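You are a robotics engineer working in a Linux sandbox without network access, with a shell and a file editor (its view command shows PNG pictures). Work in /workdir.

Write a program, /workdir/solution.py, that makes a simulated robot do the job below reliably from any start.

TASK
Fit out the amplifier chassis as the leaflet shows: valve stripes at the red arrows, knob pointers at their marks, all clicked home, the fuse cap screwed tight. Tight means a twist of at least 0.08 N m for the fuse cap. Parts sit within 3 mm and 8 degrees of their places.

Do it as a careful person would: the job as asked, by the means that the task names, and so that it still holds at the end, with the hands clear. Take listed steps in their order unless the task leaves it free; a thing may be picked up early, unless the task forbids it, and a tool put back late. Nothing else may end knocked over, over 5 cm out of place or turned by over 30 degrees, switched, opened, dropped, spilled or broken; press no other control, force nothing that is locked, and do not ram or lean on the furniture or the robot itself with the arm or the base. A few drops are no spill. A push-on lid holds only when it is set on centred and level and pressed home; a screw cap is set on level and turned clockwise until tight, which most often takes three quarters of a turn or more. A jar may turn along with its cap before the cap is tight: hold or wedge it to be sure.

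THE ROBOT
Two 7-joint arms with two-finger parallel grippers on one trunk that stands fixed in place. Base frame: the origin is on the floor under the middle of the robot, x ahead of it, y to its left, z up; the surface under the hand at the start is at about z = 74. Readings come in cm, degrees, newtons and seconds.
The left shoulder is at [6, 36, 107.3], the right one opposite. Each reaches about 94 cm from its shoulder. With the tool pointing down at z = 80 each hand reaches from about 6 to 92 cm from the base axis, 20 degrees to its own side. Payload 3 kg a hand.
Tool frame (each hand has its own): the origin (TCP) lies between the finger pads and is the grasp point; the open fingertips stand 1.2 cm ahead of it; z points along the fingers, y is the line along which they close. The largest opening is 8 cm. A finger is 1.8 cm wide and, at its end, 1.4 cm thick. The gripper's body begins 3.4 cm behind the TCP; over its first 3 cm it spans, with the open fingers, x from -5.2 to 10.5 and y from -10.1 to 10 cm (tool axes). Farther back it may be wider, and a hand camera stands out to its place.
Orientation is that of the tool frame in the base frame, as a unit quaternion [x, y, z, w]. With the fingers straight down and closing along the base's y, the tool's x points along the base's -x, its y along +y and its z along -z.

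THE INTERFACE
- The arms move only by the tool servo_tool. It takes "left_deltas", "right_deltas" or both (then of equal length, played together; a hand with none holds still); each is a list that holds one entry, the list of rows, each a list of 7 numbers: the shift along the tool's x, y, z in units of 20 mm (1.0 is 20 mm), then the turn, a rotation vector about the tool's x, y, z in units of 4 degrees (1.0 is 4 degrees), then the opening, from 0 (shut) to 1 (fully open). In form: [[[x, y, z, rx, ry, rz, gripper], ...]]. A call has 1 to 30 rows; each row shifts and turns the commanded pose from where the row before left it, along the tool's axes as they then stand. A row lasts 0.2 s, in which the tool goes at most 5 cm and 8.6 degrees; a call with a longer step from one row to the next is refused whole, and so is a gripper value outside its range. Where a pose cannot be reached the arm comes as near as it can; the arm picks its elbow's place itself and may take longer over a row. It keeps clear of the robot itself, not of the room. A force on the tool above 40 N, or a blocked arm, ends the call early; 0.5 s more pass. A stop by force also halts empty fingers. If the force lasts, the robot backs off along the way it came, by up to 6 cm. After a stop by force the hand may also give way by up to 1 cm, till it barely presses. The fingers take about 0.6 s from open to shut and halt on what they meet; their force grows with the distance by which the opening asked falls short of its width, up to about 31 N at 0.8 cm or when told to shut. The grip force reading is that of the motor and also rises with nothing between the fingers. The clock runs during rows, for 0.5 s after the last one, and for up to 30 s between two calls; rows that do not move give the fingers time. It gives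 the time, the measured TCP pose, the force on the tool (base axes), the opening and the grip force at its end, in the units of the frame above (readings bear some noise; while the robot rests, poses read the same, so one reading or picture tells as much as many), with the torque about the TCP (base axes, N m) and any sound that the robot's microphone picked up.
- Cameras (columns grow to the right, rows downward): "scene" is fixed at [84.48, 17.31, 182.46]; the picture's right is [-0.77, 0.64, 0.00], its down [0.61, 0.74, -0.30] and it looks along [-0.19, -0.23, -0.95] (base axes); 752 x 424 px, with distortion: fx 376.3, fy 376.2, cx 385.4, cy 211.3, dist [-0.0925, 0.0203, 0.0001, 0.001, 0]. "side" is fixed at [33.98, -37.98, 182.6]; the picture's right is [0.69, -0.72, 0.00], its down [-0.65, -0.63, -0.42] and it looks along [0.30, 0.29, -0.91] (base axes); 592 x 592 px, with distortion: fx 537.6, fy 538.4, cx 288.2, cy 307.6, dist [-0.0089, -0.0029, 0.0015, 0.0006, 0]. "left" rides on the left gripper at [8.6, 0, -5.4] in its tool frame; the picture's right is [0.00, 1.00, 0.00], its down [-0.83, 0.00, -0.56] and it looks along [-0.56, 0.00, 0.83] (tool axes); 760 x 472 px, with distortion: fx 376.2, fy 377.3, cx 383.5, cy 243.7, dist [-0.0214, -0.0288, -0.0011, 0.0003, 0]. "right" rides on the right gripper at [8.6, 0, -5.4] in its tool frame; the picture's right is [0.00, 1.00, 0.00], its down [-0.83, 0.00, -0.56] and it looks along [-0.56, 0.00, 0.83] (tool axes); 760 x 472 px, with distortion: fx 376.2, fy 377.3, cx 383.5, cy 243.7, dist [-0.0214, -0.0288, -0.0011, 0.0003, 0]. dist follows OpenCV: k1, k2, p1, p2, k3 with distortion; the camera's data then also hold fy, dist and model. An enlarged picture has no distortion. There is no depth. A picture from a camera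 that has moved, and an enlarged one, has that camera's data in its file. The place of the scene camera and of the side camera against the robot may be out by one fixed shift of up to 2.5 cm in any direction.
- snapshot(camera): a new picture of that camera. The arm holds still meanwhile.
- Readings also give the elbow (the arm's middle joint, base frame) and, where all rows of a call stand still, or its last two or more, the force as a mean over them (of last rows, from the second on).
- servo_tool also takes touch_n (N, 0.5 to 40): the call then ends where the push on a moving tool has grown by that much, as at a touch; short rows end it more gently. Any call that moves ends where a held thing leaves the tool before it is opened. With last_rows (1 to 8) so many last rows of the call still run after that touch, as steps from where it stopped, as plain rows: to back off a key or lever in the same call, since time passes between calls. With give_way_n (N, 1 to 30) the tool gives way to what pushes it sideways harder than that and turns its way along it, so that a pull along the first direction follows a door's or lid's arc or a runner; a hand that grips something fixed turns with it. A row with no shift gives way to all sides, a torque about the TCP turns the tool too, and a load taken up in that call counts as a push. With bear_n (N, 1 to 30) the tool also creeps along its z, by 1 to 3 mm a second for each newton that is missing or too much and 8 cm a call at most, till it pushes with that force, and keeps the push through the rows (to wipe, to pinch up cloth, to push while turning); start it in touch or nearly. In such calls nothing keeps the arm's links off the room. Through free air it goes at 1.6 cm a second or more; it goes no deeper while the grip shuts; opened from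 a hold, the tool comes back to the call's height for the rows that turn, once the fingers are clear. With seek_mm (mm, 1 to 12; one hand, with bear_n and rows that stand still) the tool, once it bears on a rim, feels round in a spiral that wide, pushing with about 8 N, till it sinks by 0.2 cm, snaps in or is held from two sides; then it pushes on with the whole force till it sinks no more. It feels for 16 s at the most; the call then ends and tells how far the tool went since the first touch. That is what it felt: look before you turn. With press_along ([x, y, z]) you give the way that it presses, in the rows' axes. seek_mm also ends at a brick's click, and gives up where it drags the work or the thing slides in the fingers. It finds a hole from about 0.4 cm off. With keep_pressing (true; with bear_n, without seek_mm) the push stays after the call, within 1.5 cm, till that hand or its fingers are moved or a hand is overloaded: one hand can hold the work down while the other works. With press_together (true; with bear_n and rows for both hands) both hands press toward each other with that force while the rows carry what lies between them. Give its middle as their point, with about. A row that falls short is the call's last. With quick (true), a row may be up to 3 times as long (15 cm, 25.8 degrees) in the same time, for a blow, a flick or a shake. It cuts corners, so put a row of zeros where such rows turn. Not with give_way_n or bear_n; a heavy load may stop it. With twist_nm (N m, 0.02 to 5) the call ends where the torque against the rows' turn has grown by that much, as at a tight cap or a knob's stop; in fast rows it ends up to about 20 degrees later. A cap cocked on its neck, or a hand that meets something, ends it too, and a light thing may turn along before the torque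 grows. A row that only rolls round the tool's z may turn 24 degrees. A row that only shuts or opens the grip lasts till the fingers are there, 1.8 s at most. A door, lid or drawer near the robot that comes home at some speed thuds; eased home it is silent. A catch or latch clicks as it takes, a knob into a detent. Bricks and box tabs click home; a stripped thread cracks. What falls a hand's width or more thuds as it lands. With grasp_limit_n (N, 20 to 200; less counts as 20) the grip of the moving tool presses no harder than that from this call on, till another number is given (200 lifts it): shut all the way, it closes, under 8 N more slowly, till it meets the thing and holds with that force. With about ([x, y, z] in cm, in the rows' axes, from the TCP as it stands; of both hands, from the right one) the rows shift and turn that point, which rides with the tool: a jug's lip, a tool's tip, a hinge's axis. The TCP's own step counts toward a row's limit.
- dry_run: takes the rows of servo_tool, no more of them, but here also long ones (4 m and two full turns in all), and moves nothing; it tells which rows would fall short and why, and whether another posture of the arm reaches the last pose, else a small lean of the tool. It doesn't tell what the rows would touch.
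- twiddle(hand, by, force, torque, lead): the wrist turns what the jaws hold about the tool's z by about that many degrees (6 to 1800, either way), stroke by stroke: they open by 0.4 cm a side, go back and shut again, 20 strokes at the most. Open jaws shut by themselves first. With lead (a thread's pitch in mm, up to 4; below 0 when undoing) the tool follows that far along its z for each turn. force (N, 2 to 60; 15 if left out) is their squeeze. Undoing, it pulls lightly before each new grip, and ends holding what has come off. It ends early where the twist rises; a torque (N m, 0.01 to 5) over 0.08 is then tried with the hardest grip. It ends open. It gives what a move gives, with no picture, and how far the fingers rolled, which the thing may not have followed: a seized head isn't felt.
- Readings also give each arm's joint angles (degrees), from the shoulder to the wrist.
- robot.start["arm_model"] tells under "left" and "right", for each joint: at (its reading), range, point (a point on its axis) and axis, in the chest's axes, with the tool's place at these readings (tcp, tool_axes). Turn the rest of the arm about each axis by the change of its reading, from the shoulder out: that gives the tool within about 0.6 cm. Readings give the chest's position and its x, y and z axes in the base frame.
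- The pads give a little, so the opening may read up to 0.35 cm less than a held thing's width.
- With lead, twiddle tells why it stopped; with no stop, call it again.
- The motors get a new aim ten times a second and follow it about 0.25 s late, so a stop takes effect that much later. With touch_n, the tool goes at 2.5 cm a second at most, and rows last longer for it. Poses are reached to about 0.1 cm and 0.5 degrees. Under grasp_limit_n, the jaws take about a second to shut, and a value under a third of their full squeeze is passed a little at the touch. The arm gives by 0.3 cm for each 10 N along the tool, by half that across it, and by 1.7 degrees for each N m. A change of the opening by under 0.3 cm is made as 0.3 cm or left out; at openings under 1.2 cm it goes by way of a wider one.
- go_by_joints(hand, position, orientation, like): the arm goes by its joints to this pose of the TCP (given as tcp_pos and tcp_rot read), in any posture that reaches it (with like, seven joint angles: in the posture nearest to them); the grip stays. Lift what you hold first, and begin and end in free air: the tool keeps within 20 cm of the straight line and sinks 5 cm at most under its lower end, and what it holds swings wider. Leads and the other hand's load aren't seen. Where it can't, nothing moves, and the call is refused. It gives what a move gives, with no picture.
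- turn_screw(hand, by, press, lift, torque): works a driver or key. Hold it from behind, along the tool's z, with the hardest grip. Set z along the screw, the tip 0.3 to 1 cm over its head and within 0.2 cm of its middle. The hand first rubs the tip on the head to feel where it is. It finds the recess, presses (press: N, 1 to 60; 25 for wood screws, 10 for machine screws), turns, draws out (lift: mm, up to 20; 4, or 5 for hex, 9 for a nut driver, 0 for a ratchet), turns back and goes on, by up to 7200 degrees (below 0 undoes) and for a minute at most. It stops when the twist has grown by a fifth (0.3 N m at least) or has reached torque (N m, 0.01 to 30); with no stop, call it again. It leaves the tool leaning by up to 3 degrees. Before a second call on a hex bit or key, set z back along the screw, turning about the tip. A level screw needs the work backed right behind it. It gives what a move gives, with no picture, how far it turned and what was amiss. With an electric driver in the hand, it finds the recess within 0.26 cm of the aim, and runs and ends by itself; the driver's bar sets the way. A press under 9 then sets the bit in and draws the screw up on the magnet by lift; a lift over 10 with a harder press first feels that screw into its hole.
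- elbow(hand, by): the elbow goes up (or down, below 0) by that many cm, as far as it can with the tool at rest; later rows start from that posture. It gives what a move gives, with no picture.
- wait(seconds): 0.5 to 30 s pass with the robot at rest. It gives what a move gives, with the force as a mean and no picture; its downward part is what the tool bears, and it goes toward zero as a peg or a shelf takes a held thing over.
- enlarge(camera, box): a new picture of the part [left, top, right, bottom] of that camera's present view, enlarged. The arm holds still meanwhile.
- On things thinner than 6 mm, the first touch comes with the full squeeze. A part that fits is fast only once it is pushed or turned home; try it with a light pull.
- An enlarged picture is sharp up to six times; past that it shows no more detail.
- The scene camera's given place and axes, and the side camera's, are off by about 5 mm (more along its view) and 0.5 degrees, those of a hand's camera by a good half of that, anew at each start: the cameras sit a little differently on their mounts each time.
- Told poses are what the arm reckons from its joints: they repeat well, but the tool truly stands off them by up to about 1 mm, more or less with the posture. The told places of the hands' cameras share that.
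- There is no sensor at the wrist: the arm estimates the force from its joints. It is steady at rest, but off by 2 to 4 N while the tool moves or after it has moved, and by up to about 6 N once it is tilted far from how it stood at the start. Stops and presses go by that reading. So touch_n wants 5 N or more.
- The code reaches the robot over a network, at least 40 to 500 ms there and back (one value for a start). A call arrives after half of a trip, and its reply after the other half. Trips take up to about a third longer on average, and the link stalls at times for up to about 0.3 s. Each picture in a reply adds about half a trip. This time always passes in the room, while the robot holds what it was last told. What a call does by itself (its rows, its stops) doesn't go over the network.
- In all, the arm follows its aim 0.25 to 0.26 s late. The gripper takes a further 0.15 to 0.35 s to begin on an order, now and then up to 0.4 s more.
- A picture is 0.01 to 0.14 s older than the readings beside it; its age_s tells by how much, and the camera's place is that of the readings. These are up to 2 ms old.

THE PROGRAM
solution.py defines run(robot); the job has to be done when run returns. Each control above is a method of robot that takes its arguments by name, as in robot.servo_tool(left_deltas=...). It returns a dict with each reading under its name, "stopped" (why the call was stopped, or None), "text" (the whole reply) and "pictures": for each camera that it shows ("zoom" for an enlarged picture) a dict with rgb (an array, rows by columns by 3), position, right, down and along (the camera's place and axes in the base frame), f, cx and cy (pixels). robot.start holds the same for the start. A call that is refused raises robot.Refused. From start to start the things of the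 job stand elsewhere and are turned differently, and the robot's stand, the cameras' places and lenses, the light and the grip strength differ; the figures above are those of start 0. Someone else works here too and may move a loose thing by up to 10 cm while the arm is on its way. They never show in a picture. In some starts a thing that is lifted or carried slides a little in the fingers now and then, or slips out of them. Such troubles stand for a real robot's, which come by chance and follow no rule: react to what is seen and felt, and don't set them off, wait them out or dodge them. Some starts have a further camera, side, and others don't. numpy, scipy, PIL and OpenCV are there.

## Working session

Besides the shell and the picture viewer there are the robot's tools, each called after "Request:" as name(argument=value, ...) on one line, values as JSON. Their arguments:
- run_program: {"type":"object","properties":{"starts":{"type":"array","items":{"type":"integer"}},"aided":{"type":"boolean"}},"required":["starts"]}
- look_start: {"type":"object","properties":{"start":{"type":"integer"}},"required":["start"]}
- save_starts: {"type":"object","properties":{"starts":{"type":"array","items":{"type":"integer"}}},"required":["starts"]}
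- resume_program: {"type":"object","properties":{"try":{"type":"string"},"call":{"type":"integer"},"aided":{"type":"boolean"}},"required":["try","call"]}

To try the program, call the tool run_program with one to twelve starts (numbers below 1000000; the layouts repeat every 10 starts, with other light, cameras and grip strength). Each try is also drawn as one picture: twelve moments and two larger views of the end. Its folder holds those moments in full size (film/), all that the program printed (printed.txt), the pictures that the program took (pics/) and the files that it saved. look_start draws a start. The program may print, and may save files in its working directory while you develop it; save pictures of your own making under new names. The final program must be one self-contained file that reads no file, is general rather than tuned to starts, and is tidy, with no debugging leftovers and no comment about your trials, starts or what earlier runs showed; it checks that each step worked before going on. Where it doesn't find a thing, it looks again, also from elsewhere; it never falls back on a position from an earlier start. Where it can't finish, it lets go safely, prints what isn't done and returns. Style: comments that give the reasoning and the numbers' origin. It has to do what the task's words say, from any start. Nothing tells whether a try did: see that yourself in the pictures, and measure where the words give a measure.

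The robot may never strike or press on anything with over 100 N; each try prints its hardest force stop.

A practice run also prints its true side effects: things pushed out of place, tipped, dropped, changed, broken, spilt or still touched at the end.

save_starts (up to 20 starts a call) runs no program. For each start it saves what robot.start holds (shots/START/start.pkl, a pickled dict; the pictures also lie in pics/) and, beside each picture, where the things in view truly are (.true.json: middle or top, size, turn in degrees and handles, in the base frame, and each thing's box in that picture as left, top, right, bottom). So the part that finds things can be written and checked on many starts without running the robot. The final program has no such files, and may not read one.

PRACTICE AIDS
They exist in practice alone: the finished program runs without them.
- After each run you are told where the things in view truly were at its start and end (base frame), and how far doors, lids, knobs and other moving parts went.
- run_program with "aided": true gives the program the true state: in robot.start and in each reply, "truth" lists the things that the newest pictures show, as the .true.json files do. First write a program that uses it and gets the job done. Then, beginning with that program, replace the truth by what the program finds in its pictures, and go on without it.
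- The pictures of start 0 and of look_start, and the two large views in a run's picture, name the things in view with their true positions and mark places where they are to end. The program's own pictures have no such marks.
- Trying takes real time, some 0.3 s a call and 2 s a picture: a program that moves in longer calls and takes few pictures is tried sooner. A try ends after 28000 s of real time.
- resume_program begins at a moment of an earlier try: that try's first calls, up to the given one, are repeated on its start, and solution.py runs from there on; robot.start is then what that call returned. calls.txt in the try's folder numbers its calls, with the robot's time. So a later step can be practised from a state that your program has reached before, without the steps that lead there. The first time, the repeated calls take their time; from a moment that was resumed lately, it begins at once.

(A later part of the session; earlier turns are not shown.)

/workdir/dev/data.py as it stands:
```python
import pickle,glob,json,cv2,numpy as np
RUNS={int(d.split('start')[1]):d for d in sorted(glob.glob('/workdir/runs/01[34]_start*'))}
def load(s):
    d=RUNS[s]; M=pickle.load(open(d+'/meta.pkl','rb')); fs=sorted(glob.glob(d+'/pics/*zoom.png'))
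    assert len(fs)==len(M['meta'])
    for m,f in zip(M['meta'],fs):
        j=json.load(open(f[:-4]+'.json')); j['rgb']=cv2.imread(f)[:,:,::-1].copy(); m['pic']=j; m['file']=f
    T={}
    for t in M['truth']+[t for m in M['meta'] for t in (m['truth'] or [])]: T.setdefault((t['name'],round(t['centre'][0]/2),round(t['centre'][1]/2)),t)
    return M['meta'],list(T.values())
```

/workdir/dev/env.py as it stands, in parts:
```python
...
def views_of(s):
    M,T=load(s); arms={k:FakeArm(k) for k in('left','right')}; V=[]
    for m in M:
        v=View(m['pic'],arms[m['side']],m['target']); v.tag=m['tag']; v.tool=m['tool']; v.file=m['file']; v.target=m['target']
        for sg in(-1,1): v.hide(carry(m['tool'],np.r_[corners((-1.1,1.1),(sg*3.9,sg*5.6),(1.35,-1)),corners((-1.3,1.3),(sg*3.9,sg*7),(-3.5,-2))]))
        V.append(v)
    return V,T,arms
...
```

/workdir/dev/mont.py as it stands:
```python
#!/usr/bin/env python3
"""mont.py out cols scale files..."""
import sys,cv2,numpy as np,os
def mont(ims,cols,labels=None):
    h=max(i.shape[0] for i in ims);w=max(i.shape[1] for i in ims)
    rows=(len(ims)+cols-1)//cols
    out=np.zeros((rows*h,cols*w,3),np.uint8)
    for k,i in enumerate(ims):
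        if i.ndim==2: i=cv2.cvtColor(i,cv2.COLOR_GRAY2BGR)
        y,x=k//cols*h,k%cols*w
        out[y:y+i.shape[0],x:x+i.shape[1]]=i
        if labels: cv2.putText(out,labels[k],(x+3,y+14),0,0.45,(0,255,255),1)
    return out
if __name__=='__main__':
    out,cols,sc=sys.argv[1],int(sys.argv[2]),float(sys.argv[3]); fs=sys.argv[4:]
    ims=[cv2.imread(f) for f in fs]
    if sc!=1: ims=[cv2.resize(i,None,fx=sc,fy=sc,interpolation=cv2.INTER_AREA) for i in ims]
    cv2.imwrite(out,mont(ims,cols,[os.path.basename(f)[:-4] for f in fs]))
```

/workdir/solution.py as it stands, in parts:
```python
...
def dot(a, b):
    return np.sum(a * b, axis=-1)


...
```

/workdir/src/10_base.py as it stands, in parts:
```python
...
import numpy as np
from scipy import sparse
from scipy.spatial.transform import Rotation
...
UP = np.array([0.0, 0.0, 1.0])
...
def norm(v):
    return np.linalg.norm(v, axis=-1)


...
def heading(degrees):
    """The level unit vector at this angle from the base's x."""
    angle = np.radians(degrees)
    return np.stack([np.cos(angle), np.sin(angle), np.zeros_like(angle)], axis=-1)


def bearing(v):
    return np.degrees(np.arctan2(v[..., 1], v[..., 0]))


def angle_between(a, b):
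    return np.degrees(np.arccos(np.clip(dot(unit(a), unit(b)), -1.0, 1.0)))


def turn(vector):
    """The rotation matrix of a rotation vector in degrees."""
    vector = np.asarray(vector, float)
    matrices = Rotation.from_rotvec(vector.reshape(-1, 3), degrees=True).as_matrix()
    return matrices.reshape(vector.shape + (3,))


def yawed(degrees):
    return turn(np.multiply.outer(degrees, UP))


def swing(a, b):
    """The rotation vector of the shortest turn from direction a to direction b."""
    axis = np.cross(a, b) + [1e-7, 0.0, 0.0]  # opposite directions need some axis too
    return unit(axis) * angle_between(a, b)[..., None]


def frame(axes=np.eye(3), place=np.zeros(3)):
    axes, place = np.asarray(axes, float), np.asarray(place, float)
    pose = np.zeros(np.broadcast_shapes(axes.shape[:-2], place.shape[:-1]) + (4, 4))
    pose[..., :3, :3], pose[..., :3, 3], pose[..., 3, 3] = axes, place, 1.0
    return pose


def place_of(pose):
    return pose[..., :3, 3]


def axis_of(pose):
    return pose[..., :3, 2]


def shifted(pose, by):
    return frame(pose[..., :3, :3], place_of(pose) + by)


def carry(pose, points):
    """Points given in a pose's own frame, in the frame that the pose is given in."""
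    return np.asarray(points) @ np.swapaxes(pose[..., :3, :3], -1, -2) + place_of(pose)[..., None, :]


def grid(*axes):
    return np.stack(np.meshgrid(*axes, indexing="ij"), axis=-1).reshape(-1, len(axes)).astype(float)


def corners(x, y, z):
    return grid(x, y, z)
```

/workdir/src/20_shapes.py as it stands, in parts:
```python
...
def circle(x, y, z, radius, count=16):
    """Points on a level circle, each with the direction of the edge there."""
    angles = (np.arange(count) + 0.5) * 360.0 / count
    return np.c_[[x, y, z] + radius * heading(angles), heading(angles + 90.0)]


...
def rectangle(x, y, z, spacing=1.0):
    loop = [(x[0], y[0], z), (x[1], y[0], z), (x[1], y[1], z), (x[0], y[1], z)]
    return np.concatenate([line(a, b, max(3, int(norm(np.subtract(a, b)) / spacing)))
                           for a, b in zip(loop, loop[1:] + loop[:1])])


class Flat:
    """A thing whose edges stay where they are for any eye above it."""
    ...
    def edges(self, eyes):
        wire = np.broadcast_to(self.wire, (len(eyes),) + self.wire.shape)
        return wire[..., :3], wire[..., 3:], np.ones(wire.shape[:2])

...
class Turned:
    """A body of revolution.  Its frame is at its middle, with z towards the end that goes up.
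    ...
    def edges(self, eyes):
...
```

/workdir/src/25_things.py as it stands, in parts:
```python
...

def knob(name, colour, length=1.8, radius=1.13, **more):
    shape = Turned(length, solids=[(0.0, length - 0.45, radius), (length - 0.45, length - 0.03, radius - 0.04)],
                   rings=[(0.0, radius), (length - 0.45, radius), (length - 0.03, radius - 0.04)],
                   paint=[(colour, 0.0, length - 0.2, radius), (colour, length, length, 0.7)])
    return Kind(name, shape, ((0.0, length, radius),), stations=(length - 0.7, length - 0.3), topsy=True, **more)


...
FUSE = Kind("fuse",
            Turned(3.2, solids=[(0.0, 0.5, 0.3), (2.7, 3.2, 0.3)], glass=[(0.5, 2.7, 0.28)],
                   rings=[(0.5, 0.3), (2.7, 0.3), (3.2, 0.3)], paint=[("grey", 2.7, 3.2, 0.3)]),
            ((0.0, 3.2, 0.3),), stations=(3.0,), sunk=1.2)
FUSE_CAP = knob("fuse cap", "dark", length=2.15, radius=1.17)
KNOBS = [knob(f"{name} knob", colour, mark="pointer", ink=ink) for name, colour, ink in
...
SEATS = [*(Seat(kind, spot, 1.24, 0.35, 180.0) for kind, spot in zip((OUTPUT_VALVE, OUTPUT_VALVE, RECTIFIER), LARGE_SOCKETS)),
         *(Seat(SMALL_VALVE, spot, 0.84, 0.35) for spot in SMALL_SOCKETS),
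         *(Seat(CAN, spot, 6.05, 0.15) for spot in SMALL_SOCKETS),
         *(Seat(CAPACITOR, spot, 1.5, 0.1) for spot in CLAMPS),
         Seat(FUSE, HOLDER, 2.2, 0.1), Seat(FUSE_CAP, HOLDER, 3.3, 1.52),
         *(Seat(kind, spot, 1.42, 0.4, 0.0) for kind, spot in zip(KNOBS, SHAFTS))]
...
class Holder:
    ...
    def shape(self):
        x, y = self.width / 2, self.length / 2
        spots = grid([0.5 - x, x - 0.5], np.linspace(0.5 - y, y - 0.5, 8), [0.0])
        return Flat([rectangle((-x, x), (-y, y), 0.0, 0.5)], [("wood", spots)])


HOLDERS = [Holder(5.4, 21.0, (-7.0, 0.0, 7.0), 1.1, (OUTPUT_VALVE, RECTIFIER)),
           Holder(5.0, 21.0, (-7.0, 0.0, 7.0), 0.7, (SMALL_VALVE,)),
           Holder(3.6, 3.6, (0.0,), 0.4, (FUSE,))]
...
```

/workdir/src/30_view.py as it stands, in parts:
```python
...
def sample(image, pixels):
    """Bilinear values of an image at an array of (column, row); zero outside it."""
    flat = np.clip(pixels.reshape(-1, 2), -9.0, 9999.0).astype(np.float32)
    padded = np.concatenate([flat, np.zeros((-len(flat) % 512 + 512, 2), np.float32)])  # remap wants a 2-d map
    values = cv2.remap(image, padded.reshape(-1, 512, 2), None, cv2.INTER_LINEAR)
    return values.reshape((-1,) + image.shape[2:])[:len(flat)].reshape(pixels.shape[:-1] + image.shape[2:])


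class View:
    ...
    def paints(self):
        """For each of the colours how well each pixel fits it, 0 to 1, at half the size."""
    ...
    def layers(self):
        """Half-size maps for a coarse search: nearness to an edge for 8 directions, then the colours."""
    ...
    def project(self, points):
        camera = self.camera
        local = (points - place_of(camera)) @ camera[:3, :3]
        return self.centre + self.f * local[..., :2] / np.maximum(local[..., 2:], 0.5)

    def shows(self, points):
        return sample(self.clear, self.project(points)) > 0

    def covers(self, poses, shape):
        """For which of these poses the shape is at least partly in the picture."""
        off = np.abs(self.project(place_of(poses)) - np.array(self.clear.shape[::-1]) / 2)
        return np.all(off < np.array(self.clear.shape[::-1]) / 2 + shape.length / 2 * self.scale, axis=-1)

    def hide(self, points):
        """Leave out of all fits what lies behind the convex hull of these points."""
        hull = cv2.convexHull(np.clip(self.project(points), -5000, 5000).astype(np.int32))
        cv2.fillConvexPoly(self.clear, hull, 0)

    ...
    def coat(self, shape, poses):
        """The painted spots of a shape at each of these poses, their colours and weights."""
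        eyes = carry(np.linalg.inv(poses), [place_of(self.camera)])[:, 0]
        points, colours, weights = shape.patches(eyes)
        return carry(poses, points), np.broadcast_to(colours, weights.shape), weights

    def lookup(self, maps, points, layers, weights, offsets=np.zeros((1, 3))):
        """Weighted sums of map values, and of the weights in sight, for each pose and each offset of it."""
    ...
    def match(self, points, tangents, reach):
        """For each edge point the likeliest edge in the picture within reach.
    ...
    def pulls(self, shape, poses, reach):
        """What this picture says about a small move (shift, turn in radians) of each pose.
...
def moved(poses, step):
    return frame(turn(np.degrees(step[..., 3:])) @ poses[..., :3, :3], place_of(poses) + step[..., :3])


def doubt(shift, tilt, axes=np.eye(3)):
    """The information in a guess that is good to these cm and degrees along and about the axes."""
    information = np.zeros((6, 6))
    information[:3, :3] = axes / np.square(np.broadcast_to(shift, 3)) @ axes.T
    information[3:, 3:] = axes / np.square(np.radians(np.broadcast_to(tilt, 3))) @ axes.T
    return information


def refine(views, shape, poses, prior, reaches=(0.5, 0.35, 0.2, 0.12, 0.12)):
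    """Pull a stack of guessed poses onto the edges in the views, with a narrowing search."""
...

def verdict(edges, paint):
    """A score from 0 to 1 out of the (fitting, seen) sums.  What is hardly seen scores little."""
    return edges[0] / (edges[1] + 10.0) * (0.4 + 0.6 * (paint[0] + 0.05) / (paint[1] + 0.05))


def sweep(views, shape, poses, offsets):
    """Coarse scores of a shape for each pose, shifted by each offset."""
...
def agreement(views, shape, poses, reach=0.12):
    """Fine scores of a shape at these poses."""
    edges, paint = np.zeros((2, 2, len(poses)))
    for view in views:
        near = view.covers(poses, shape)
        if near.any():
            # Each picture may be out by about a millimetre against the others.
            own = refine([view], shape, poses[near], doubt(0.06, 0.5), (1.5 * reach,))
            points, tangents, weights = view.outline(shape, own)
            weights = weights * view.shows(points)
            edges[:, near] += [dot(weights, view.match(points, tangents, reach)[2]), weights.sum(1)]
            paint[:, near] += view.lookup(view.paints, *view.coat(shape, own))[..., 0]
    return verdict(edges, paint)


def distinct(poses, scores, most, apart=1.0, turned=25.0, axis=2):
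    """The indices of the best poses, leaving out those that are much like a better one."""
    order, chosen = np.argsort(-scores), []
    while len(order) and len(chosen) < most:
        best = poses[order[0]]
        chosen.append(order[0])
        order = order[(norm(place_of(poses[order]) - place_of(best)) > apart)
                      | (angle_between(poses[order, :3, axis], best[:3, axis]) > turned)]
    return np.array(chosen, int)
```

```bash
cd /workdir; cat > src/40_bench.py <<'E'


# ---------------------------------------------------------------------------------------------
# The bench: what stands where, as the pictures show it
# ---------------------------------------------------------------------------------------------

CELL = 0.2                               # side of a cell of the height maps
CORNER = np.array([10.0, -90.0])         # they cover all that the hands can reach on the table
MAP_SIZE = (550, 900)
SURE = 0.45                              # score from which a shape counts as seen


@dataclass(eq=False)
class Part:
    kind: Kind
    pose: np.ndarray
    seat: Seat = None        # where it is fitted
    marked: bool = False     # whether the pose's spin is that of its stripe or pointer

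    @property
    def place(self):
        return place_of(self.pose)

    @property
    def tilt(self):
        return float(angle_between(axis_of(self.pose), UP))


def cells_of(points):
    index = np.rint((points[..., :2] - CORNER) / CELL).astype(int)
    return np.clip(index[..., 0], 0, MAP_SIZE[0] - 1), np.clip(index[..., 1], 0, MAP_SIZE[1] - 1)


def raise_to(heights, outline, top):
    """Raise a height map to top inside the convex hull of the outline's points."""
    mask = np.zeros(MAP_SIZE, np.uint8)
    hull = cv2.convexHull(np.rint((outline[:, 1::-1] - CORNER[::-1]) / CELL * 16).astype(np.int32))
    cv2.fillConvexPoly(mask, hull, 1, shift=4)
    np.maximum(heights, top, out=heights, where=mask > 0, casting="unsafe")


def raise_over(heights, part):
    """Raise a height map to the upper side of a part."""
    for z0, z1, radius in part.kind.body:
        skin = np.concatenate([circle(0, 0, z, radius, 72)[:, :3] for z in np.linspace(z0, z1, 60)]
                              + [circle(0, 0, z, r, 72)[:, :3] for z in (z0, z1) for r in np.arange(0, radius, 0.1)])
        points = carry(part.pose, skin - part.kind.length / 2 * UP)
        np.maximum.at(heights, cells_of(points), points[:, 2].astype(np.float32))


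def search(views, shape, poses, spots, step, keep, axis=2):
    """The best poses of a shape from a coarse search; the poses are tried at and around each spot."""
    offsets = grid(np.arange(-3, 4), np.arange(-3, 4), [0]) * step
    found, scores = [], []
    for spot in spots:
        near = [view for view in views if view.covers(frame(place=spot), shape)]
        table = sweep(near, shape, shifted(poses, spot), offsets)
        which, where = np.unravel_index(np.argsort(-table, axis=None)[:60], table.shape)
        found.append(shifted(poses[which], spot + offsets[where]))
        scores.append(table[which, where])
    found, scores = np.concatenate(found), np.concatenate(scores)
    return found[distinct(found, scores, keep, 1.7 * step, axis=axis)]


def best_fit(views, shape, guesses, prior, reaches, tolerance=0.12):
    """The pose that fits best after refining each guess, and its score."""
    poses = refine(views, shape, guesses, prior, reaches)
    scores = agreement(views, shape, poses, tolerance)
    return poses[scores.argmax()], scores.max()


def find_chassis(views, middle):
    """The chassis' rough pose from wide pictures of the table around a point on it, or None."""
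    spots = middle + grid(np.arange(-21, 22, 7), np.arange(-35, 36, 7), [MAT_HEIGHT + CHASSIS_HEIGHT])
    guesses = search(views, CHASSIS_OUTLINE, frame(yawed(np.arange(0.0, 360.0, 5.0))), spots, 1.0, 6, axis=0)
    pose, score = best_fit(views, CHASSIS_OUTLINE, guesses, doubt((2, 2, 1), (0.1, 0.1, 5)), (1.2, 0.8, 0.5, 0.3), 0.25)
    return pose if score > 0.7 else None


def adjoint(pose, about):
    """Turns a small move of a pose, in its own axes, into the same move about a point, in the base's."""
    matrix = np.kron(np.eye(2), pose[:3, :3])
    matrix[:3, 3:] = np.cross(pose[:3, :3].T, about - place_of(pose)).T
    return matrix


def calibrate(views, chassis, arms):
    """Fit the chassis' pose together with how each camera sits on its mount, and each one's white."""
    total = np.zeros(6 + 6 * len(arms))
    prior = linalg.block_diag(doubt(5.0, (0.05, 0.05, 10.0)), *[doubt((0.25, 0.25, 0.5), 0.3)] * len(arms))
    slop = np.linalg.inv(doubt(0.06, 0.08))  # the tool stands off its told pose anew in each picture
    for reach in (1.0, 0.7, 0.5, 0.35, 0.25, 0.15, 0.12, 0.12):
        matrix, vector = prior.copy(), -prior @ total
        for view in views:
            own, pull = (a[0] for a in view.pulls(CHASSIS, chassis[None], reach))
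            lever = adjoint(view.tool, place_of(chassis))
            soft = np.linalg.inv(np.eye(6) + own @ lever @ slop @ lever.T)
            chain = np.hstack([np.eye(6)] + [-adjoint(view.camera, place_of(chassis)) * (arm is view.arm) for arm in arms])
            matrix += chain.T @ soft @ own @ chain
            vector += chain.T @ soft @ pull
        step = np.linalg.solve(matrix, vector)
        total += step
        chassis = moved(chassis, step[:6])
        for arm, change in zip(arms, step[6:].reshape(-1, 6)):
            arm.mount = arm.mount @ moved(np.eye(4), change)
    bare = carry(chassis, grid([-4.5, 1.5], np.arange(-2, 15, 2), [0]))  # plain grey metal
    for arm in arms:
        rgb = np.concatenate([sample(v.rgb, v.project(bare))[v.shows(bare)] for v in views if v.arm is arm]) + 1.0
        rgb = rgb[rgb.max(1) <= max(245, np.median(rgb.max(1)))]
        arm.white = np.median(rgb / rgb[:, 1:2], axis=0)
    return chassis


def rests(kind):
    """The ways in which a part can rest on a level top at the origin."""
    lying = heading(np.arange(0.0, 360.0, 12.0 if kind.length > 3.0 else 30.0))
    axes = np.concatenate([[UP], [-UP] * kind.topsy or np.zeros((0, 3)), lying])
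    return frame(turn(swing(UP, axes)), np.outer(np.where(axes[:, 2] == 0, kind.radius, kind.length / 2), UP))


class Bench:
    def __init__(self, chassis):
        self.chassis = chassis
        self.table = chassis[2, 3] - CHASSIS_HEIGHT - MAT_HEIGHT
        self.ground = np.full(MAP_SIZE, self.table, np.float32)  # the table and the mat on it
        self.fixed = self.ground.copy()                          # with the leaflet and the cloth
        self.bare = np.zeros(MAP_SIZE, bool)                     # where a part may be put down
        self.holders, self.leaflet, self.parts = [], None, []

    # ---- the fixed things

    def plan_view(self, views, colour, height):
        """The share of a colour at each cell of the maps, over all the pictures that show it."""
        points = np.c_[CORNER + CELL * grid(range(0, MAP_SIZE[0], 2), range(0, MAP_SIZE[1], 2)), np.full(np.prod(MAP_SIZE) // 4, height)]
        total, count = np.zeros((2, len(points)), np.float32)
        for view in views:
            seen = view.shows(points)
            total[seen] += sample(view.paints[COLOURS.index(colour)].astype(np.float32), view.project(points[seen]) / 2)
            count += seen
        return np.kron((total / np.maximum(count, 1)).reshape(np.array(MAP_SIZE) // 2), np.ones((2, 2), np.float32))

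    @staticmethod
    def blobs(mask, least):
        """The cells of each patch in a mask that covers at least that many square cm."""
        mask = cv2.morphologyEx(mask.astype(np.uint8), cv2.MORPH_OPEN, np.ones((5, 5), np.uint8))
        count, labels, stats, _ = cv2.connectedComponentsWithStats(mask)
        return [np.argwhere(labels == k) for k in range(1, count) if stats[k, cv2.CC_STAT_AREA] * CELL ** 2 >= least]

    def find_furniture(self, views):
        top = self.table + MAT_HEIGHT
        mat = np.concatenate(self.blobs(self.plan_view(views, "mat", top) > 0.5, 60.0) + [np.zeros((0, 2), int)])
        outline = carry(self.chassis, corners((-10, 10), (-16, 16), [-CHASSIS_HEIGHT]))
        middle, size, angle = cv2.minAreaRect(np.concatenate([CORNER + CELL * mat, outline[:, :2]]).astype(np.float32))
        x, y = np.outer(size, [-0.5, 0.5])
        pose = refine(views, Flat([rectangle(x, y, 0.0)]), frame(yawed(angle), [[*middle, top]]), doubt((1, 1, 0.02), (0.01, 0.01, 1)))[0]
        raise_to(self.ground, carry(pose, corners(x, y, [0.0])), top)
        self.fixed = self.ground.copy()

        spots = place_of(self.chassis) * [1, 1, 0] + grid(np.arange(7, 29, 7), np.arange(-49, 50, 7), [self.table])
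        guesses = search(views, LEAFLET, frame(yawed(np.arange(-30.0, 31.0, 3.0))), spots, 1.0, 12, axis=0)
        pose, score = best_fit(views, LEAFLET, guesses, doubt((2, 2, 0.3), (0.1, 1, 3)), (1.2, 0.8, 0.5, 0.3), 0.3)
        print('leaflet', score, place_of(pose) - place_of(self.chassis), bearing(pose[:3, 0]))
        if score > SURE:
            self.leaflet = carry(pose, LEAFLET_CORNERS)
            for share in np.linspace(0.0, 1.0, 30):  # steps over the sheet, and its prop behind it
                foot = self.leaflet[:2] + max(share - 0.04, -0.02) * (self.leaflet[:1:-1] - self.leaflet[:2])
                raise_to(self.fixed, np.r_[foot, self.leaflet[2:] + 8.0 * pose[:3, 0]], np.interp(share, [0, 1], self.leaflet[1:3, 2]))
        for view in views:
            self.hide_furniture(view)

        for cloth in self.blobs(self.plan_view(views, "yellow", self.table + 1.0) > 0.4, 25.0):
            mask = np.zeros(MAP_SIZE, np.uint8)
            mask[tuple(cloth.T)] = 1
            inward = CELL * cv2.distanceTransform(cv2.morphologyEx(mask, cv2.MORPH_CLOSE, np.ones((15, 15))), cv2.DIST_L2, 3)
            self.fixed = np.maximum(self.fixed, self.table + np.minimum(1.2 * inward, 4.5))  # its folds pile up inwards
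        self.bare = self.plan_view(views, "mat", top) + self.plan_view(views, "grey", self.table) * (1 - self.plan_view(views, "dark", self.table)) > 0.6
        self.find_holders(views)

    def find_holders(self, views):
        top = self.table + MAT_HEIGHT + HOLDER_HEIGHT
        self.holders, left = [], list(HOLDERS)
        fits = []
        for blob in self.blobs(cv2.morphologyEx(self.plan_view(views, "wood", top), cv2.MORPH_CLOSE, np.ones((7, 7))) > 0.4, 4.0):
            spot = np.r_[CORNER + CELL * blob.mean(0), top]
            for holder in HOLDERS:
                guesses = search(views, holder.shape, frame(yawed(np.arange(0.0, 180.0, 4.0))), [spot], 0.7, 4, axis=0)
                fits.append((*best_fit(views, holder.shape, guesses, doubt((1, 1, 0.02), (0.01, 0.01, 5)), (0.5, 0.3, 0.2, 0.12)), holder))
        for pose, score, holder in sorted(fits, key=lambda fit: -fit[1]):
            print('   ', holder.width, round(score, 2), place_of(pose) - place_of(self.chassis), bearing(pose[:3, 0]))
            if score > SURE and holder in left and all(norm(place_of(pose) - place_of(other)) > 4.0 for _, other in self.holders):
                self.holders.append((holder, pose))
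                left.remove(holder)

    def hide_furniture(self, view):
        view.hide(carry(self.chassis, corners((-10, 10), (-16, 16), (-CHASSIS_HEIGHT, 0.0))))
        view.hide(carry(self.chassis, corners(*TRANSFORMER)))
        if self.leaflet is not None:
            view.hide(self.leaflet)

    def supports(self):
        """Heights of all that a part can lie on."""
        heights = self.ground.copy()
        for holder, pose in self.holders:
            raise_to(heights, carry(pose, corners((-0.5, 0.5), (-0.5, 0.5), [0]) * [holder.width, holder.length, 0]), pose[2, 3])
        raise_to(heights, carry(self.chassis, corners((-10, 10), (-16, 16), [0])), self.chassis[2, 3])
        return heights

    def holes(self, kind):
        """The poses of a part of this kind in each hole that takes it."""
        return [pose @ frame(place=[0.0, y, kind.length / 2 - kind.sunk])
                for holder, pose in self.holders if kind in holder.takes for y in holder.holes]

    # ---- the loose parts

    def busy_spots(self, views, middle, span):
        """Points on a grid, at each height of support there, near which the pictures show edges."""
        supports, spots = self.supports(), []
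        patch = grid(np.linspace(-2.4, 2.4, 7), np.linspace(-2.4, 2.4, 7), [0])
        for spot in middle * [1, 1, 0] + grid(*(np.arange(-s, s + 0.1, 4.2) for s in span), [0]):
            for level in np.unique(supports[cells_of(spot + patch)]):
                points = spot + patch + (level + 1.2) * UP
                busy = [sample(v.layers[:8].max(0), v.project(points) / 2).mean() / 255 for v in views if v.shows(points).mean() > 0.5]
                if busy and np.median(busy) > 0.2:
                    spots.append(spot + level * UP)
        return spots

    def find_parts(self, views, wanted, middle, span):
        """Search an area for parts of the wanted kinds; each one found is struck from the pictures."""
        wanted, spots, found = list(wanted), self.busy_spots(views, middle, span), []
        print(len(spots))
        poses, scores = {}, {}
        for kind in dict.fromkeys(wanted) if spots else ():
            guesses = np.concatenate([search(views, kind.shape, rests(kind), spots, 0.6, 25 + 15 * wanted.count(kind)),
                                      np.reshape(self.holes(kind), (-1, 4, 4))])
            poses[kind] = refine(views, kind.shape, guesses, doubt((0.5, 0.5, 0.15), 10.0))
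            scores[kind] = agreement(views, kind.shape, poses[kind])
        while wanted and poses:
            kind = max(wanted, key=lambda k: scores[k].max())
            if scores[kind].max() < SURE * 0.7:
                break
            part = Part(kind, poses[kind][scores[kind].argmax()])
            part.score = scores[kind].max()
            found.append(part)
            wanted.remove(kind)
            for view in views:
                view.hide(part.place + 1.1 * (kind.hull(part.pose) - part.place))
            for other in poses:
                near = (norm(place_of(poses[other]) - part.place) < 12.0) & (scores[other] > 0.2)
                scores[other][near] = agreement(views, other.shape, poses[other][near])
        self.rest = {k.name: (scores[k].max(), place_of(poses[k][scores[k].argmax()]) - place_of(self.chassis)) for k in scores}
        return found
E
sed -i 's/^from scipy import sparse/from scipy import linalg, sparse/' src/10_base.py
cat > dev/t.py <<'E'
exec(open("/workdir/dev/env.py").read())
np.set_printoptions(precision=1,suppress=True,linewidth=200)
for s in map(int,sys.argv[1:]):
    t0=time.time()
    V,T,arms=views_of(s); C=np.array([t['centre'] for t in T if 'chassis' in t['name']][0]); C[2]=79.3
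    ch=calibrate([v for v in V if v.tag=='cal'],frame(place=C),list(arms.values()))
    B=Bench(ch); S=[v for v in V if v.tag=='survey']
    B.find_furniture(S+[v for v in V if v.tag=='wide']); t1=time.time()
    F=B.find_parts(S,[q.kind for q in SEATS],place_of(ch)+[-4,-3,0],(27,52))
    print('start',s,t1-t0,time.time()-t1)
    for p in F:
        t=min(T,key=lambda t:norm(p.place-t['centre']))
        print(p.kind.name.ljust(17),round(p.score,2),p.place-C,round(p.tilt),round(float(bearing(axis_of(p.pose)))),*((t['name'],t['tilt'],p.place-t['centre']) if norm(p.place-t['centre'])<1.5 else ()))
    print({k:(round(a,2),b) for k,(a,b) in B.rest.items() if a>0.35})
E
python3 dev/t.py 0
```

```text
leaflet 0.848985334865047 [ 16.9 -32.1  -5.2] 1.7809455820501647
    3.6 0.93 [ -0.5 -39.   -3.3] -179.90212073961644
    5.0 0.89 [-0.5 30.  -3.3] 0.08191297728740686
    5.4 0.84 [ 8.5 30.  -3.3] 0.08441422908643019
    5.4 0.65 [-0.4 30.  -3.3] 0.0674867359827827
    5.0 0.57 [ 8.3 30.  -3.3] 0.0167788872489046
    3.6 0.39 [-1.3 30.8 -3.3] 0.5195243003171566
    3.6 0.33 [ 7.6 29.9 -3.3] 89.77824581809391
    3.6 0.19 [27.4 35.8 -3.3] 50.14529589884012
    5.4 0.13 [31.7 34.8 -3.3] 0.022550890592319753
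    5.0 0.13 [32.  34.8 -3.3] 0.9059265204189085
    5.4 0.08 [  1.5 -40.1  -3.3] 84.56461867215211
    5.0 0.06 [  1.5 -40.1  -3.3] 80.06860725773332
272
start 0 12.14360499382019 95.12336015701294
green knob        0.92 [-12.8  39.4  -3.6] 180 104 green pointer knob 0 [ 0.  -0.1 -0. ]
yellow knob       0.91 [ -7.6 -20.3  -3.5] 2 -164
blue knob         0.89 [-14.8  23.3  -3.6] 178 66 blue pointer knob 0 [ 0.  -0.1 -0. ]
red knob          0.89 [-12.9 -34.   -3.6] 179 143 red pointer knob 0 [ 0. -0. -0.]
screening can     0.84 [ 10.  -30.   -1.2] 0 141 screening can 0 [ 0.  -0.   0.1]
fuse cap          0.84 [ -3.3 -48.4  -4.1] 1 -146
small valve       0.8 [ 3.8 24.6 -3.4] 90 -105 small valve 90 [ 0.1 -0.1  0.1]
filter capacitor  0.79 [-26.5 -25.5  -3.5] 90 -73 filter capacitor 90 [ 0.  -0.1  0. ]
screening can     0.78 [  4.6 -23.2  -3.1] 90 69 screening can 90 [ 0. -0. -0.]
filter capacitor  0.78 [  0.1 -23.5  -1.5] 2 48 filter capacitor 0 [0.1 0.  0.1]
small valve       0.77 [-0.5 29.9 -1.2] 1 -90 small valve 0 [ 0.  -0.1  0. ]
small valve       0.76 [-0.5 36.9 -1.2] 0 -35 small valve 0 [ 0.  -0.1 -0. ]
rectifier valve   0.76 [ 8.5 36.9 -0.2] 0 -130 rectifier valve 0 [ 0.  -0.1  0.2]
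output valve      0.69 [13.5 23.1 -2.9] 93 -80 output valve 92 [ 0.1 -0.2  0.1]
screening can     0.69 [ 8.5 30.1  0.2] 178 157 output valve 0 [ 0.   0.1 -0.2]
white knob        0.68 [-17.   31.5  -3.7] 14 153
output valve      0.67 [ 8.6 29.9  0.7] 0 -139 output valve 0 [ 0.1 -0.1  0.3]
fuse              0.6 [-16.5  31.4  -4.9] 97 144
{'output valve': (np.float64(0.51), array([-4. , 14.6, -2.9])), 'rectifier valve': (np.float64(0.51), array([ 9. , 10.4, -2.9])), 'small valve': (np.float64(0.42), array([ 3.2, 24.8, -2.5])), 'screening can': (np.float64(0.66), array([ 12.3, -23.2,  -3.1])), 'filter capacitor': (np.float64(0.51), array([-5.5, 14.5, -2.8])), 'fuse': (np.float64(0.63), array([-17.1,  32. ,  -4.2])), 'fuse cap': (np.float64(0.5), array([-2.8, 15.2, -3.3])), 'red knob': (np.float64(0.52), array([-4. , 15.2, -3.4])), 'blue knob': (np.float64(0.52), array([-4. , 15.2, -3.4])), 'green knob': (np.float64(0.52), array([-4. , 15.2, -3.4])), 'yellow knob': (np.float64(0.52), array([-4. , 15.2, -3.4])), 'white knob': (np.float64(0.52), array([-4. , 15.2, -3.4]))}
```

```bash
cd /workdir; python3 - <<'E'
p='src/25_things.py'; s=open(p).read()
s=s.replace('''def knob(name, colour, length=1.8, radius=1.13, **more):''','''def knob(name, colour, length=1.8, radius=1.13, bore=0.35, **more):''')
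s=s.replace('''rings=[(0.0, radius), (length - 0.45, radius),''','''rings=[(0.0, bore), (0.0, radius), (length - 0.45, radius),''')
s=s.replace('length=2.15, radius=1.17)','length=2.15, radius=1.17, bore=0.8)')
s=s.replace('''Turned(3.2, solids=[(0.0, 0.5, 0.3), (2.7, 3.2, 0.3)], glass=[(0.5, 2.7, 0.28)],
                   rings=[(0.5, 0.3), (2.7, 0.3), (3.2, 0.3)], paint''','''Turned(3.2, solids=[(2.7, 3.2, 0.3)], glass=[(1.3, 2.7, 0.28)],  # what shows over its block
                   rings=[(2.7, 0.3), (3.2, 0.3)], paint''')
open(p,'w').write(s)
p='src/40_bench.py'; s=open(p).read()
i=s.index('    def busy_spots')
s=s[:i]+'''    def busy_spots(self, views, middle, span):
        """Points on a grid, at each height of support there, with the edges and colours seen near them."""
        supports = self.supports()
        spots = middle * [1, 1, 0] + grid(*(np.arange(-s, s + 0.1, 4.2) for s in span), [0])
        patch = grid(np.linspace(-2.7, 2.7, 10), np.linspace(-2.7, 2.7, 10), [0])
        spots = np.array([spot + level * UP for spot in spots for level in np.unique(supports[cells_of(spot + 0.8 * patch)])])
        points = spots[:, None] + patch + 1.2 * UP
        total, count = np.zeros((len(spots), 1 + len(COLOURS))), np.zeros((len(spots), 1))
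        for view in views:
            seen = view.shows(points)
            pixels = view.project(points) / 2
            # A part shows edges in many directions; the rim of the mat or of a rack in few.
            maps = [np.sort(view.layers[:8], axis=0)[4], *view.layers[8:]]
            total += np.transpose([(sample(layer, pixels) * seen).sum(1) / 255 for layer in maps])
            count += seen.sum(1, keepdims=True)
        return spots, total / (count + 30)

    def possible(self, kind, poses):
        """False for poses in which a part would be inside its support or hang in the air."""
        supports = self.supports()
        hull = kind.hull(poses)
        low = hull[..., 2].min(-1)
        under = supports[cells_of(hull)]
        return (low < under.max(-1) + 0.5) & (place_of(poses)[:, 2] > supports[cells_of(place_of(poses))] + 0.5 * min(kind.radius, 1.0))

    def find_parts(self, views, wanted, middle, span):
        """Search an area for parts of the wanted kinds: first in the holes, then everywhere."""
        wanted, found = list(wanted), []
        guesses = {}
        for kind in dict.fromkeys(wanted):
            holes = [pose for pose in self.holes(kind) if np.all(np.abs(place_of(pose) - middle)[:2] < np.add(span, 2))]
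            if holes:
                guesses[kind] = refine(views, kind.shape, np.array(holes), doubt(0.15, 2.0), (0.3, 0.2, 0.12))
        found += self.claim(views, wanted, guesses, 0.55)

        spots, evidence = self.busy_spots(views, middle, span)
        guesses = {}
        for kind in dict.fromkeys(wanted):
            near = spots[(evidence[:, 0] > 0.03) & (evidence[:, 1 + int(kind.shape.spots[0, 0])] > 0.01)]
            print(kind.name,len(near),end='; ')
            if len(near):
                poses = search(views, kind.shape, rests(kind), near, 0.6, 15 + 15 * wanted.count(kind))
                poses = refine(views, kind.shape, poses, doubt((0.5, 0.5, 0.15), 10.0))
                guesses[kind] = poses[self.possible(kind, poses)]
        return found + self.claim(views, wanted, guesses, SURE)

    def claim(self, views, wanted, guesses, least):
        """Take the best guesses one by one off the wanted list; each is then struck from the pictures."""
        scores = {kind: np.append(agreement(views, kind.shape, poses), 0.0) for kind, poses in guesses.items()}
        found = []
        while kinds := [kind for kind in wanted if kind in scores and scores[kind].max() > least]:
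            kind = max(kinds, key=lambda k: scores[k].max())
            part = Part(kind, guesses[kind][scores[kind].argmax()])
            part.score = scores[kind].max()
            found.append(part)
            wanted.remove(kind)
            for view in views:
                view.hide(part.place + 1.1 * (kind.hull(part.pose) - part.place))
            for other, poses in guesses.items():
                gap = norm(place_of(poses) - part.place)
                scores[other][np.flatnonzero(gap < kind.radius)] = 0.0
                near = np.flatnonzero((gap < 12.0) & (scores[other][:-1] > 0.7*least))
                scores[other][near] = agreement(views, other.shape, poses[near])
        self.rest = {k.name: (scores[k].max(), place_of(guesses[k][scores[k][:-1].argmax()]) - place_of(self.chassis)) for k in scores if len(guesses[k])}
        return found
'''
s=s.replace("            print('   ', holder.width, round(score, 2), place_of(pose) - place_of(self.chassis), bearing(pose[:3, 0]))\n","")
open(p,'w').write(s)
p='src/30_view.py'; s=open(p).read()
s=s.replace('''            weights = weights * view.shows(points)
            edges[:, near] += [dot(weights, view.match(points, tangents, reach)[2]), weights.sum(1)]''','''            shown = view.shows(points)  # an edge that is out of sight counts a little against the pose
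            edges[:, near] += [dot(weights * shown, view.match(points, tangents, reach)[2]), dot(weights, 0.08 + 0.92 * shown)]''')
open(p,'w').write(s)
E
cat > dev/t.py <<'E'
exec(open("/workdir/dev/env.py").read())
import pickle
np.set_printoptions(precision=1,suppress=True,linewidth=200)
for s in map(int,sys.argv[1:]):
    t0=time.time()
    V,T,arms=views_of(s); C=np.array([t['centre'] for t in T if 'chassis' in t['name']][0]); C[2]=79.3
    ch=calibrate([v for v in V if v.tag=='cal'],frame(place=C),list(arms.values()))
    B=Bench(ch); S=[v for v in V if v.tag=='survey']
    B.find_furniture(S+[v for v in V if v.tag=='wide']); t1=time.time()
    F=B.find_parts(S,[q.kind for q in SEATS],place_of(ch)+[-4,-3,0],(27,52))
    print('\nstart',s,round(t1-t0),round(time.time()-t1),len(F),len(B.holders))
    for p in F:
        t=min(T,key=lambda t:norm(p.place-t['centre'])); ok=norm(p.place-t['centre'])<0.35 and abs(p.tilt-t['tilt'])<8 and t['name'][:3] in (p.kind.name[:3],'gla')
        if not ok or p.score<0.6: print('  ',p.kind.name.ljust(17),round(p.score,2),p.place-C,round(p.tilt),round(float(bearing(axis_of(p.pose)))),*((t['name'],t['tilt'],p.place-t['centre']) if norm(p.place-t['centre'])<1.5 else ()))
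    print('   rest',{k:(float(round(a,2)),b) for k,(a,b) in B.rest.items() if a>0.35})
    pickle.dump((ch,[(p.kind.name,p.pose) for p in F],B.ground,B.fixed,B.bare,[(HOLDERS.index(h),p) for h,p in B.holders],B.leaflet),open(f'/workdir/dev/world{s}.pkl','wb'))
E
export OMP_NUM_THREADS=1 OPENBLAS_NUM_THREADS=1; (python3 dev/t.py 0 1 2 > /tmp/a.txt 2>&1 &  python3 dev/t.py 3 4 5 > /tmp/b.txt 2>&1; wait); cat /tmp/a.txt /tmp/b.txt
```

```text
leaflet 0.4830144138001998 [ 16.9 -32.1  -5.2] 1.7809455820501647
output valve 246; small valve 392; screening can 392; filter capacitor 36; fuse 392; fuse cap 246; red knob 4; blue knob 36; green knob 7; yellow knob 20; white knob 82; 
start 0 11 54 17 3
   output valve      0.56 [ 8.6 29.9  0.7] 0 -144 output valve 0 [ 0.1 -0.1  0.3]
   yellow knob       0.88 [ -7.6 -20.3  -3.5] 2 -164
   fuse cap          0.83 [ -3.3 -48.4  -4.1] 1 -146
   white knob        0.68 [ 17.5 -37.   -4. ] 70 0
   screening can     0.63 [ 12.3 -23.2  -2.9] 89 -15 screening can 90 [-0.1 -0.4  0.2]
   rest {'screening can': (0.53, array([ 19.9, -26.2,  -3.8])), 'fuse': (0.45, array([-15.4,  31.5,  -4.2])), 'fuse cap': (0.59, array([ 21.2, -52. ,  -4.1])), 'yellow knob': (0.57, array([18.8, 26.5, -4.1])), 'white knob': (0.67, array([-17. ,  31.6,  -4.2]))}
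leaflet 0.4845097289686998 [ 16.7 -31.9  -5.6] -0.03175551954128047
output valve 236; small valve 379; screening can 379; filter capacitor 44; fuse cap 236; red knob 4; blue knob 44; green knob 6; yellow knob 24; white knob 56; 
start 1 12 46 17 3
   yellow knob       0.9 [ -5.2 -19.2  -3.5] 3 -170
   fuse cap          0.81 [-19.  -43.7  -4.1] 90 -177
   small valve       0.7 [-0.4 37.2 -1.5] 1 -91 small valve 0 [ 0.1  0.2 -0.3]
   screening can     0.68 [ 13.9 -22.   -3.5] 90 -39 screening can 90 [ 0.2  0.  -0.4]
   white knob        0.67 [-11.6  28.   -3.7] 2 -172
   screening can     0.66 [ 0.4 24.8 -1.9] 89 -8 output valve 93 [ 0.2  0.  -0.1]
   small valve       0.53 [-3.4 19.5 -3.3] 94 157 small valve 118 [ 0.3 -0.3 -0.8]
   rest {'output valve': (0.38, array([ 17.1, -28.6,  -2.9])), 'small valve': (0.43, array([ 2.7, 24.9, -1.9])), 'screening can': (0.57, array([  7.6, -28.1,  -3.3])), 'fuse cap': (0.67, array([ 21.2, -52.1,  -4.1])), 'blue knob': (0.48, array([  0.2, -15.4,   1.1])), 'yellow knob': (0.41, array([20.8, 30.8, -4.2])), 'white knob': (0.63, array([-5.2, 15.7,  1.1]))}
leaflet 0.4492506388920948 [ 17.9 -34.2  -5.1] 1.124328436673357
output valve 248; small valve 390; screening can 390; filter capacitor 46; fuse cap 248; red knob 5; blue knob 46; green knob 6; yellow knob 24; white knob 64; 
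start 2 11 49 17 3
   fuse              0.57 [ -0.5 -39.1  -3. ] 0 -101 glass fuse 0 [-0.  -0.1 -0.1]
   fuse cap          0.87 [ -6.4 -49.4  -4.2] 1 -98
   yellow knob       0.77 [-17.  -26.4  -4.2] 10 176
   white knob        0.69 [-26.2  29.4  -4.4] 2 121
   screening can     0.64 [ 0.6 22.5 -1.8] 87 3 output valve 92 [ 0.3 -0.1 -0. ]
   rest {'small valve': (0.44, array([ 21.1, -17.9,  -4.3])), 'screening can': (0.55, array([ 14. , -26.9,  -3.7])), 'fuse cap': (0.4, array([ 3.2, 15.2,  1.2])), 'yellow knob': (0.56, array([19. , 27.1, -4.2])), 'white knob': (0.39, array([ 18.7, -42.4,  -4.2]))}
leaflet 0.49656334629149584 [ 16.7 -31.9  -5.8] -0.10615433695589668
output valve 237; small valve 383; screening can 383; filter capacitor 23; fuse cap 237; red knob 4; blue knob 23; green knob 6; yellow knob 17; white knob 39; 
start 3 11 44 18 3
   fuse              0.55 [ -0.5 -39.1  -2.9] 0 -144 glass fuse 0 [-0.  -0.1  0. ]
   yellow knob       0.9 [-22.3 -25.7  -4.4] 2 166
   fuse cap          0.79 [-14.  -42.8  -3.3] 1 12
   white knob        0.68 [-10.2  27.1  -3.6] 4 -179
   rest {'small valve': (0.36, array([ 17.5, -49.6,  -4.3])), 'screening can': (0.52, array([ 18.1, -49.6,  -3.9])), 'fuse cap': (0.67, array([ 20.6, -51.5,  -4.1])), 'yellow knob': (0.54, array([19. , 27.2, -4.2])), 'white knob': (0.64, array([ 18.3, -52. ,  -4.2]))}
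leaflet 0.4489195100373145 [ 17.  -32.2  -5.7] 0.8227732305774744
screening can 388; filter capacitor 29; fuse 388; fuse cap 249; red knob 6; blue knob 29; green knob 4; yellow knob 23; white knob 72; 
start 4 11 27 18 3
   yellow knob       0.75 [-17.2 -26.4  -4.1] 10 178
   fuse cap          0.74 [ -6.2 -47.   -4.1] 89 -89
   green knob        0.74 [-17.1  37.4  -4.1] 12 -159 green pointer knob 27 [-0.1  0.2 -0.1]
   white knob        0.7 [-11.   31.4  -3.6] 2 150
   fuse              0.61 [ 18.3 -32.8  -3.6] 1 -168
   rest {'screening can': (0.51, array([ 20.2, -14.9,  -4. ])), 'fuse': (0.57, array([ 21.1, -28.5,  -3.7])), 'fuse cap': (0.41, array([-8.3, 15.6,  1.2])), 'yellow knob': (0.58, array([19. , 27.2, -4.2])), 'white knob': (0.43, array([ 18.5, -50.9,  -4.2]))}
leaflet 0.5743020932008037 [ 16.7 -31.9  -5.5] 0.22129102796592498
output valve 249; small valve 377; screening can 377; filter capacitor 31; fuse cap 249; red knob 4; blue knob 31; green knob 3; yellow knob 22; white knob 49; 
start 5 10 48 18 3
   yellow knob       0.89 [ -6.9 -20.9  -3.5] 4 -165
   fuse cap          0.87 [ -7.8 -41.3  -3.3] 2 36
   white knob        0.68 [ 18.9 -52.1  -4.2] 88 94
   output valve      0.62 [13.6 23.7 -3.2] 93 -91 output valve 92 [ 0.1 -0.3 -0.2]
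   rest {'screening can': (0.61, array([-2.4, 15.7,  1.3])), 'yellow knob': (0.46, array([19.5, 27.8, -4.3])), 'white knob': (0.65, array([-13.5,  34.2,  -3.7]))}
```

```bash
cd /workdir; python3 - <<'E'
p='src/25_things.py'; s=open(p).read()
s=s.replace('''paint=[(colour, 0.0, length - 0.2, radius), (colour, length, length, 0.7)])''','''paint=[(colour, length, length, 0.7), (colour.replace("cream", "grey"), 0.0, length - 0.2, radius)])''')
open(p,'w').write(s)
p='src/30_view.py'; s=open(p).read()
i=s.index('def verdict'); j=s.index('def distinct')
s=s[:i]+'''def verdict(edges, paint, enough):
    """A score from 0 to 1 out of the (fitting, seen) sums.  What is hardly seen scores little."""
    return edges[0] / np.maximum(edges[1], enough) * (0.5 + 0.5 * (paint[0] + 0.08) / (paint[1] + 0.1))


def sweep(views, shape, poses, offsets):
    """Coarse scores of a shape for each pose, shifted by each offset."""
    edges, paint = np.zeros((2, 2, len(poses), len(offsets)))
    whole = 1.0
    for view in views:
        points, tangents, weights = view.outline(shape, poses)
        whole = np.maximum(whole, weights.sum(1, keepdims=True))
        along = view.project(points + 0.01 * tangents) - view.project(points)
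        edges += view.lookup(view.layers, points, np.rint(bearing(along) / 22.5).astype(int) % 8, weights, offsets)
        points, colours, weights = view.coat(shape, poses)
        paint += view.lookup(view.layers, points, colours + 8, weights, offsets)
    edges[0] /= 255
    paint[0] /= 255
    return verdict(edges, paint, whole * min(1.5, 0.6 * len(views) + 0.1))


def agreement(views, shape, poses, reach=0.12):
    """Fine scores of a shape at these poses."""
    edges, paint = np.zeros((2, 2, len(poses)))
    whole = np.ones(len(poses))
    for view in views:
        near = view.covers(poses, shape)
        if near.any():
            # Each picture may be out by about a millimetre against the others.
            own = refine([view], shape, poses[near], doubt(0.08, 0.5), (2 * reach, 1.2 * reach))
            points, tangents, weights = view.outline(shape, own)
            whole[near] = np.maximum(whole[near], weights.sum(1))
            weights = weights * view.shows(points)
            edges[:, near] += [dot(weights, view.match(points, tangents, reach)[2]), weights.sum(1)]
            paint[:, near] += view.lookup(view.paints, *view.coat(shape, own))[..., 0]
    return verdict(edges, paint, whole * min(1.5, 0.6 * len(views) + 0.1))


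'''+s[j:]
open(p,'w').write(s)
p='src/40_bench.py'; s=open(p).read()
s=s.replace("            view.hide(self.leaflet)\n","""            a, b, _, d = self.leaflet
            view.hide(a + grid(*[np.linspace(-0.03, 1.03, 20)] * 2) @ [b - a, d - a])
""")
s=s.replace("(sample(layer, pixels) * seen).sum(1) / 255 for","((sample(layer, pixels) > 128) * seen).sum(1) for")
s=s.replace("kind = max(kinds, key=lambda k: scores[k].max())","""# A large shape that fits explains more of the pictures than a small one that fits as well.
            kind = max(kinds, key=lambda k: (scores[k].max() - 0.3) * np.sqrt(k.length * k.radius))""")
s=s.replace("found += self.claim(views, wanted, guesses, 0.55)","found += self.claim(views, wanted, guesses, SURE)")
s=s.replace("print(kind.name,len(near),end='; ')","print(len(near),end=' ')")
open(p,'w').write(s)
E
export OMP_NUM_THREADS=1 OPENBLAS_NUM_THREADS=1; (python3 dev/t.py 0 1 2 > /tmp/a.txt 2>&1 &  python3 dev/t.py 3 4 5 > /tmp/b.txt 2>&1; wait); cat /tmp/a.txt /tmp/b.txt | sed 's/array//g'
```

```text
leaflet 0.7953038818656273 [ 16.9 -32.1  -5.2] 1.7809455820501647
209 234 234 23 209 4 23 7 20 38 
start 0 12 35 18 3
   screening can     0.63 [ 12.3 -23.2  -2.9] 89 -15 screening can 90 [-0.1 -0.4  0.2]
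   yellow knob       0.96 [ -7.6 -20.3  -3.5] 2 -164
   fuse cap          0.88 [ -3.3 -48.4  -4.1] 1 -146
   white knob        0.89 [-17.   31.5  -4.1] 10 167
   rest {'screening can': (0.42, ([ 8.1, 36.8, -1.3])), 'yellow knob': (0.6, ([18.8, 26.5, -4.1]))}
leaflet 0.8301451519394621 [ 16.7 -31.9  -5.6] -0.03175551954128047
170 199 199 29 170 4 29 6 21 40 
start 1 11 35 18 3
   screening can     0.75 [ 13.9 -22.   -3.5] 90 -39 screening can 90 [ 0.2  0.  -0.4]
   small valve       0.79 [-0.4 37.2 -1.5] 1 -91 small valve 0 [ 0.1  0.2 -0.3]
   yellow knob       0.99 [ -5.2 -19.2  -3.5] 3 -170
   fuse cap          0.88 [-19.  -43.7  -4.1] 90 -177
   white knob        0.94 [-11.6  28.   -3.7] 2 -172
   small valve       0.59 [-3.4 19.5 -3.3] 94 157 small valve 118 [ 0.3 -0.3 -0.8]
   rest {'small valve': (0.4, ([ 3.2, 26. , -3.6])), 'screening can': (0.46, ([-2.9, 23.6, -1.9])), 'fuse cap': (0.36, ([ 4.6, 25.4, -3.4])), 'yellow knob': (0.6, ([19.4, 28.3, -4.2])), 'white knob': (0.45, ([  7.3, -29.9,  -3.4]))}
leaflet 0.8099874201246761 [ 17.9 -34.2  -5.1] 1.124328436673357
213 236 236 26 213 2 26 6 23 32 
start 2 12 37 17 3
   screening can     0.69 [ 0.4 22.5 -1.9] 90 3 output valve 92 [ 0.1 -0.1 -0.1]
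   fuse cap          0.92 [ -6.4 -49.4  -4.2] 1 -98
   white knob        0.95 [-26.2  29.4  -4.4] 2 121
   yellow knob       0.83 [-17.  -26.4  -4.2] 10 176
   rest {'small valve': (0.54, ([ 3.3, 22.4, -3.7])), 'screening can': (0.52, ([ 14. , -26.9,  -3.8])), 'fuse cap': (0.54, ([-3.3, 22.3, -2.1])), 'yellow knob': (0.56, ([19. , 27.2, -4.3])), 'white knob': (0.58, ([-2.7, 22.5, -2.2]))}
leaflet 0.8374714577870107 [ 16.7 -31.9  -5.8] -0.10615433695589668
186 207 207 16 186 4 16 6 15 21 
start 3 11 32 18 3
   yellow knob       0.97 [-22.3 -25.7  -4.4] 2 166
   white knob        0.92 [-10.2  27.1  -3.6] 4 -179
   fuse cap          0.85 [-14.  -42.8  -3.3] 1 12
   rest {'screening can': (0.4, ([ 5.5, 25.5, -1.7])), 'yellow knob': (0.51, ([19.4, 28.4, -4.2])), 'white knob': (0.56, ([ 3. , 24.1, -3.1]))}
leaflet 0.8259978896715271 [ 17.  -32.2  -5.7] 0.8227732305774744
217 20 186 4 20 4 18 28 
start 4 10 15 18 3
   white knob        0.97 [-11.   31.4  -3.6] 2 150
   fuse cap          0.79 [ -6.2 -47.   -4.1] 89 -89
   yellow knob       0.83 [-17.2 -26.4  -4.1] 10 178
   green knob        0.8 [-17.1  37.4  -4.1] 12 -159 green pointer knob 27 [-0.1  0.2 -0.1]
   rest {'screening can': (0.47, ([-8.7, 13.8,  1.4])), 'yellow knob': (0.63, ([19. , 27.2, -4.2]))}
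leaflet 0.88581598731338 [ 16.7 -31.9  -5.5] 0.22129102796592498
164 181 181 18 164 4 18 3 21 36 
start 5 11 31 18 3
   output valve      0.67 [13.6 23.7 -3.2] 93 -91 output valve 92 [ 0.1 -0.3 -0.2]
   fuse cap          0.92 [ -7.8 -41.3  -3.3] 2 36
   yellow knob       0.97 [ -6.9 -20.9  -3.5] 4 -165
   white knob        0.93 [-13.5  34.1  -3.7] 3 -76
   rest {'small valve': (0.39, ([ 1.3, 18.3, -3.5])), 'screening can': (0.48, ([-3.6, 15.7,  1.3])), 'yellow knob': (0.51, ([19.5, 27.8, -4.3]))}
```

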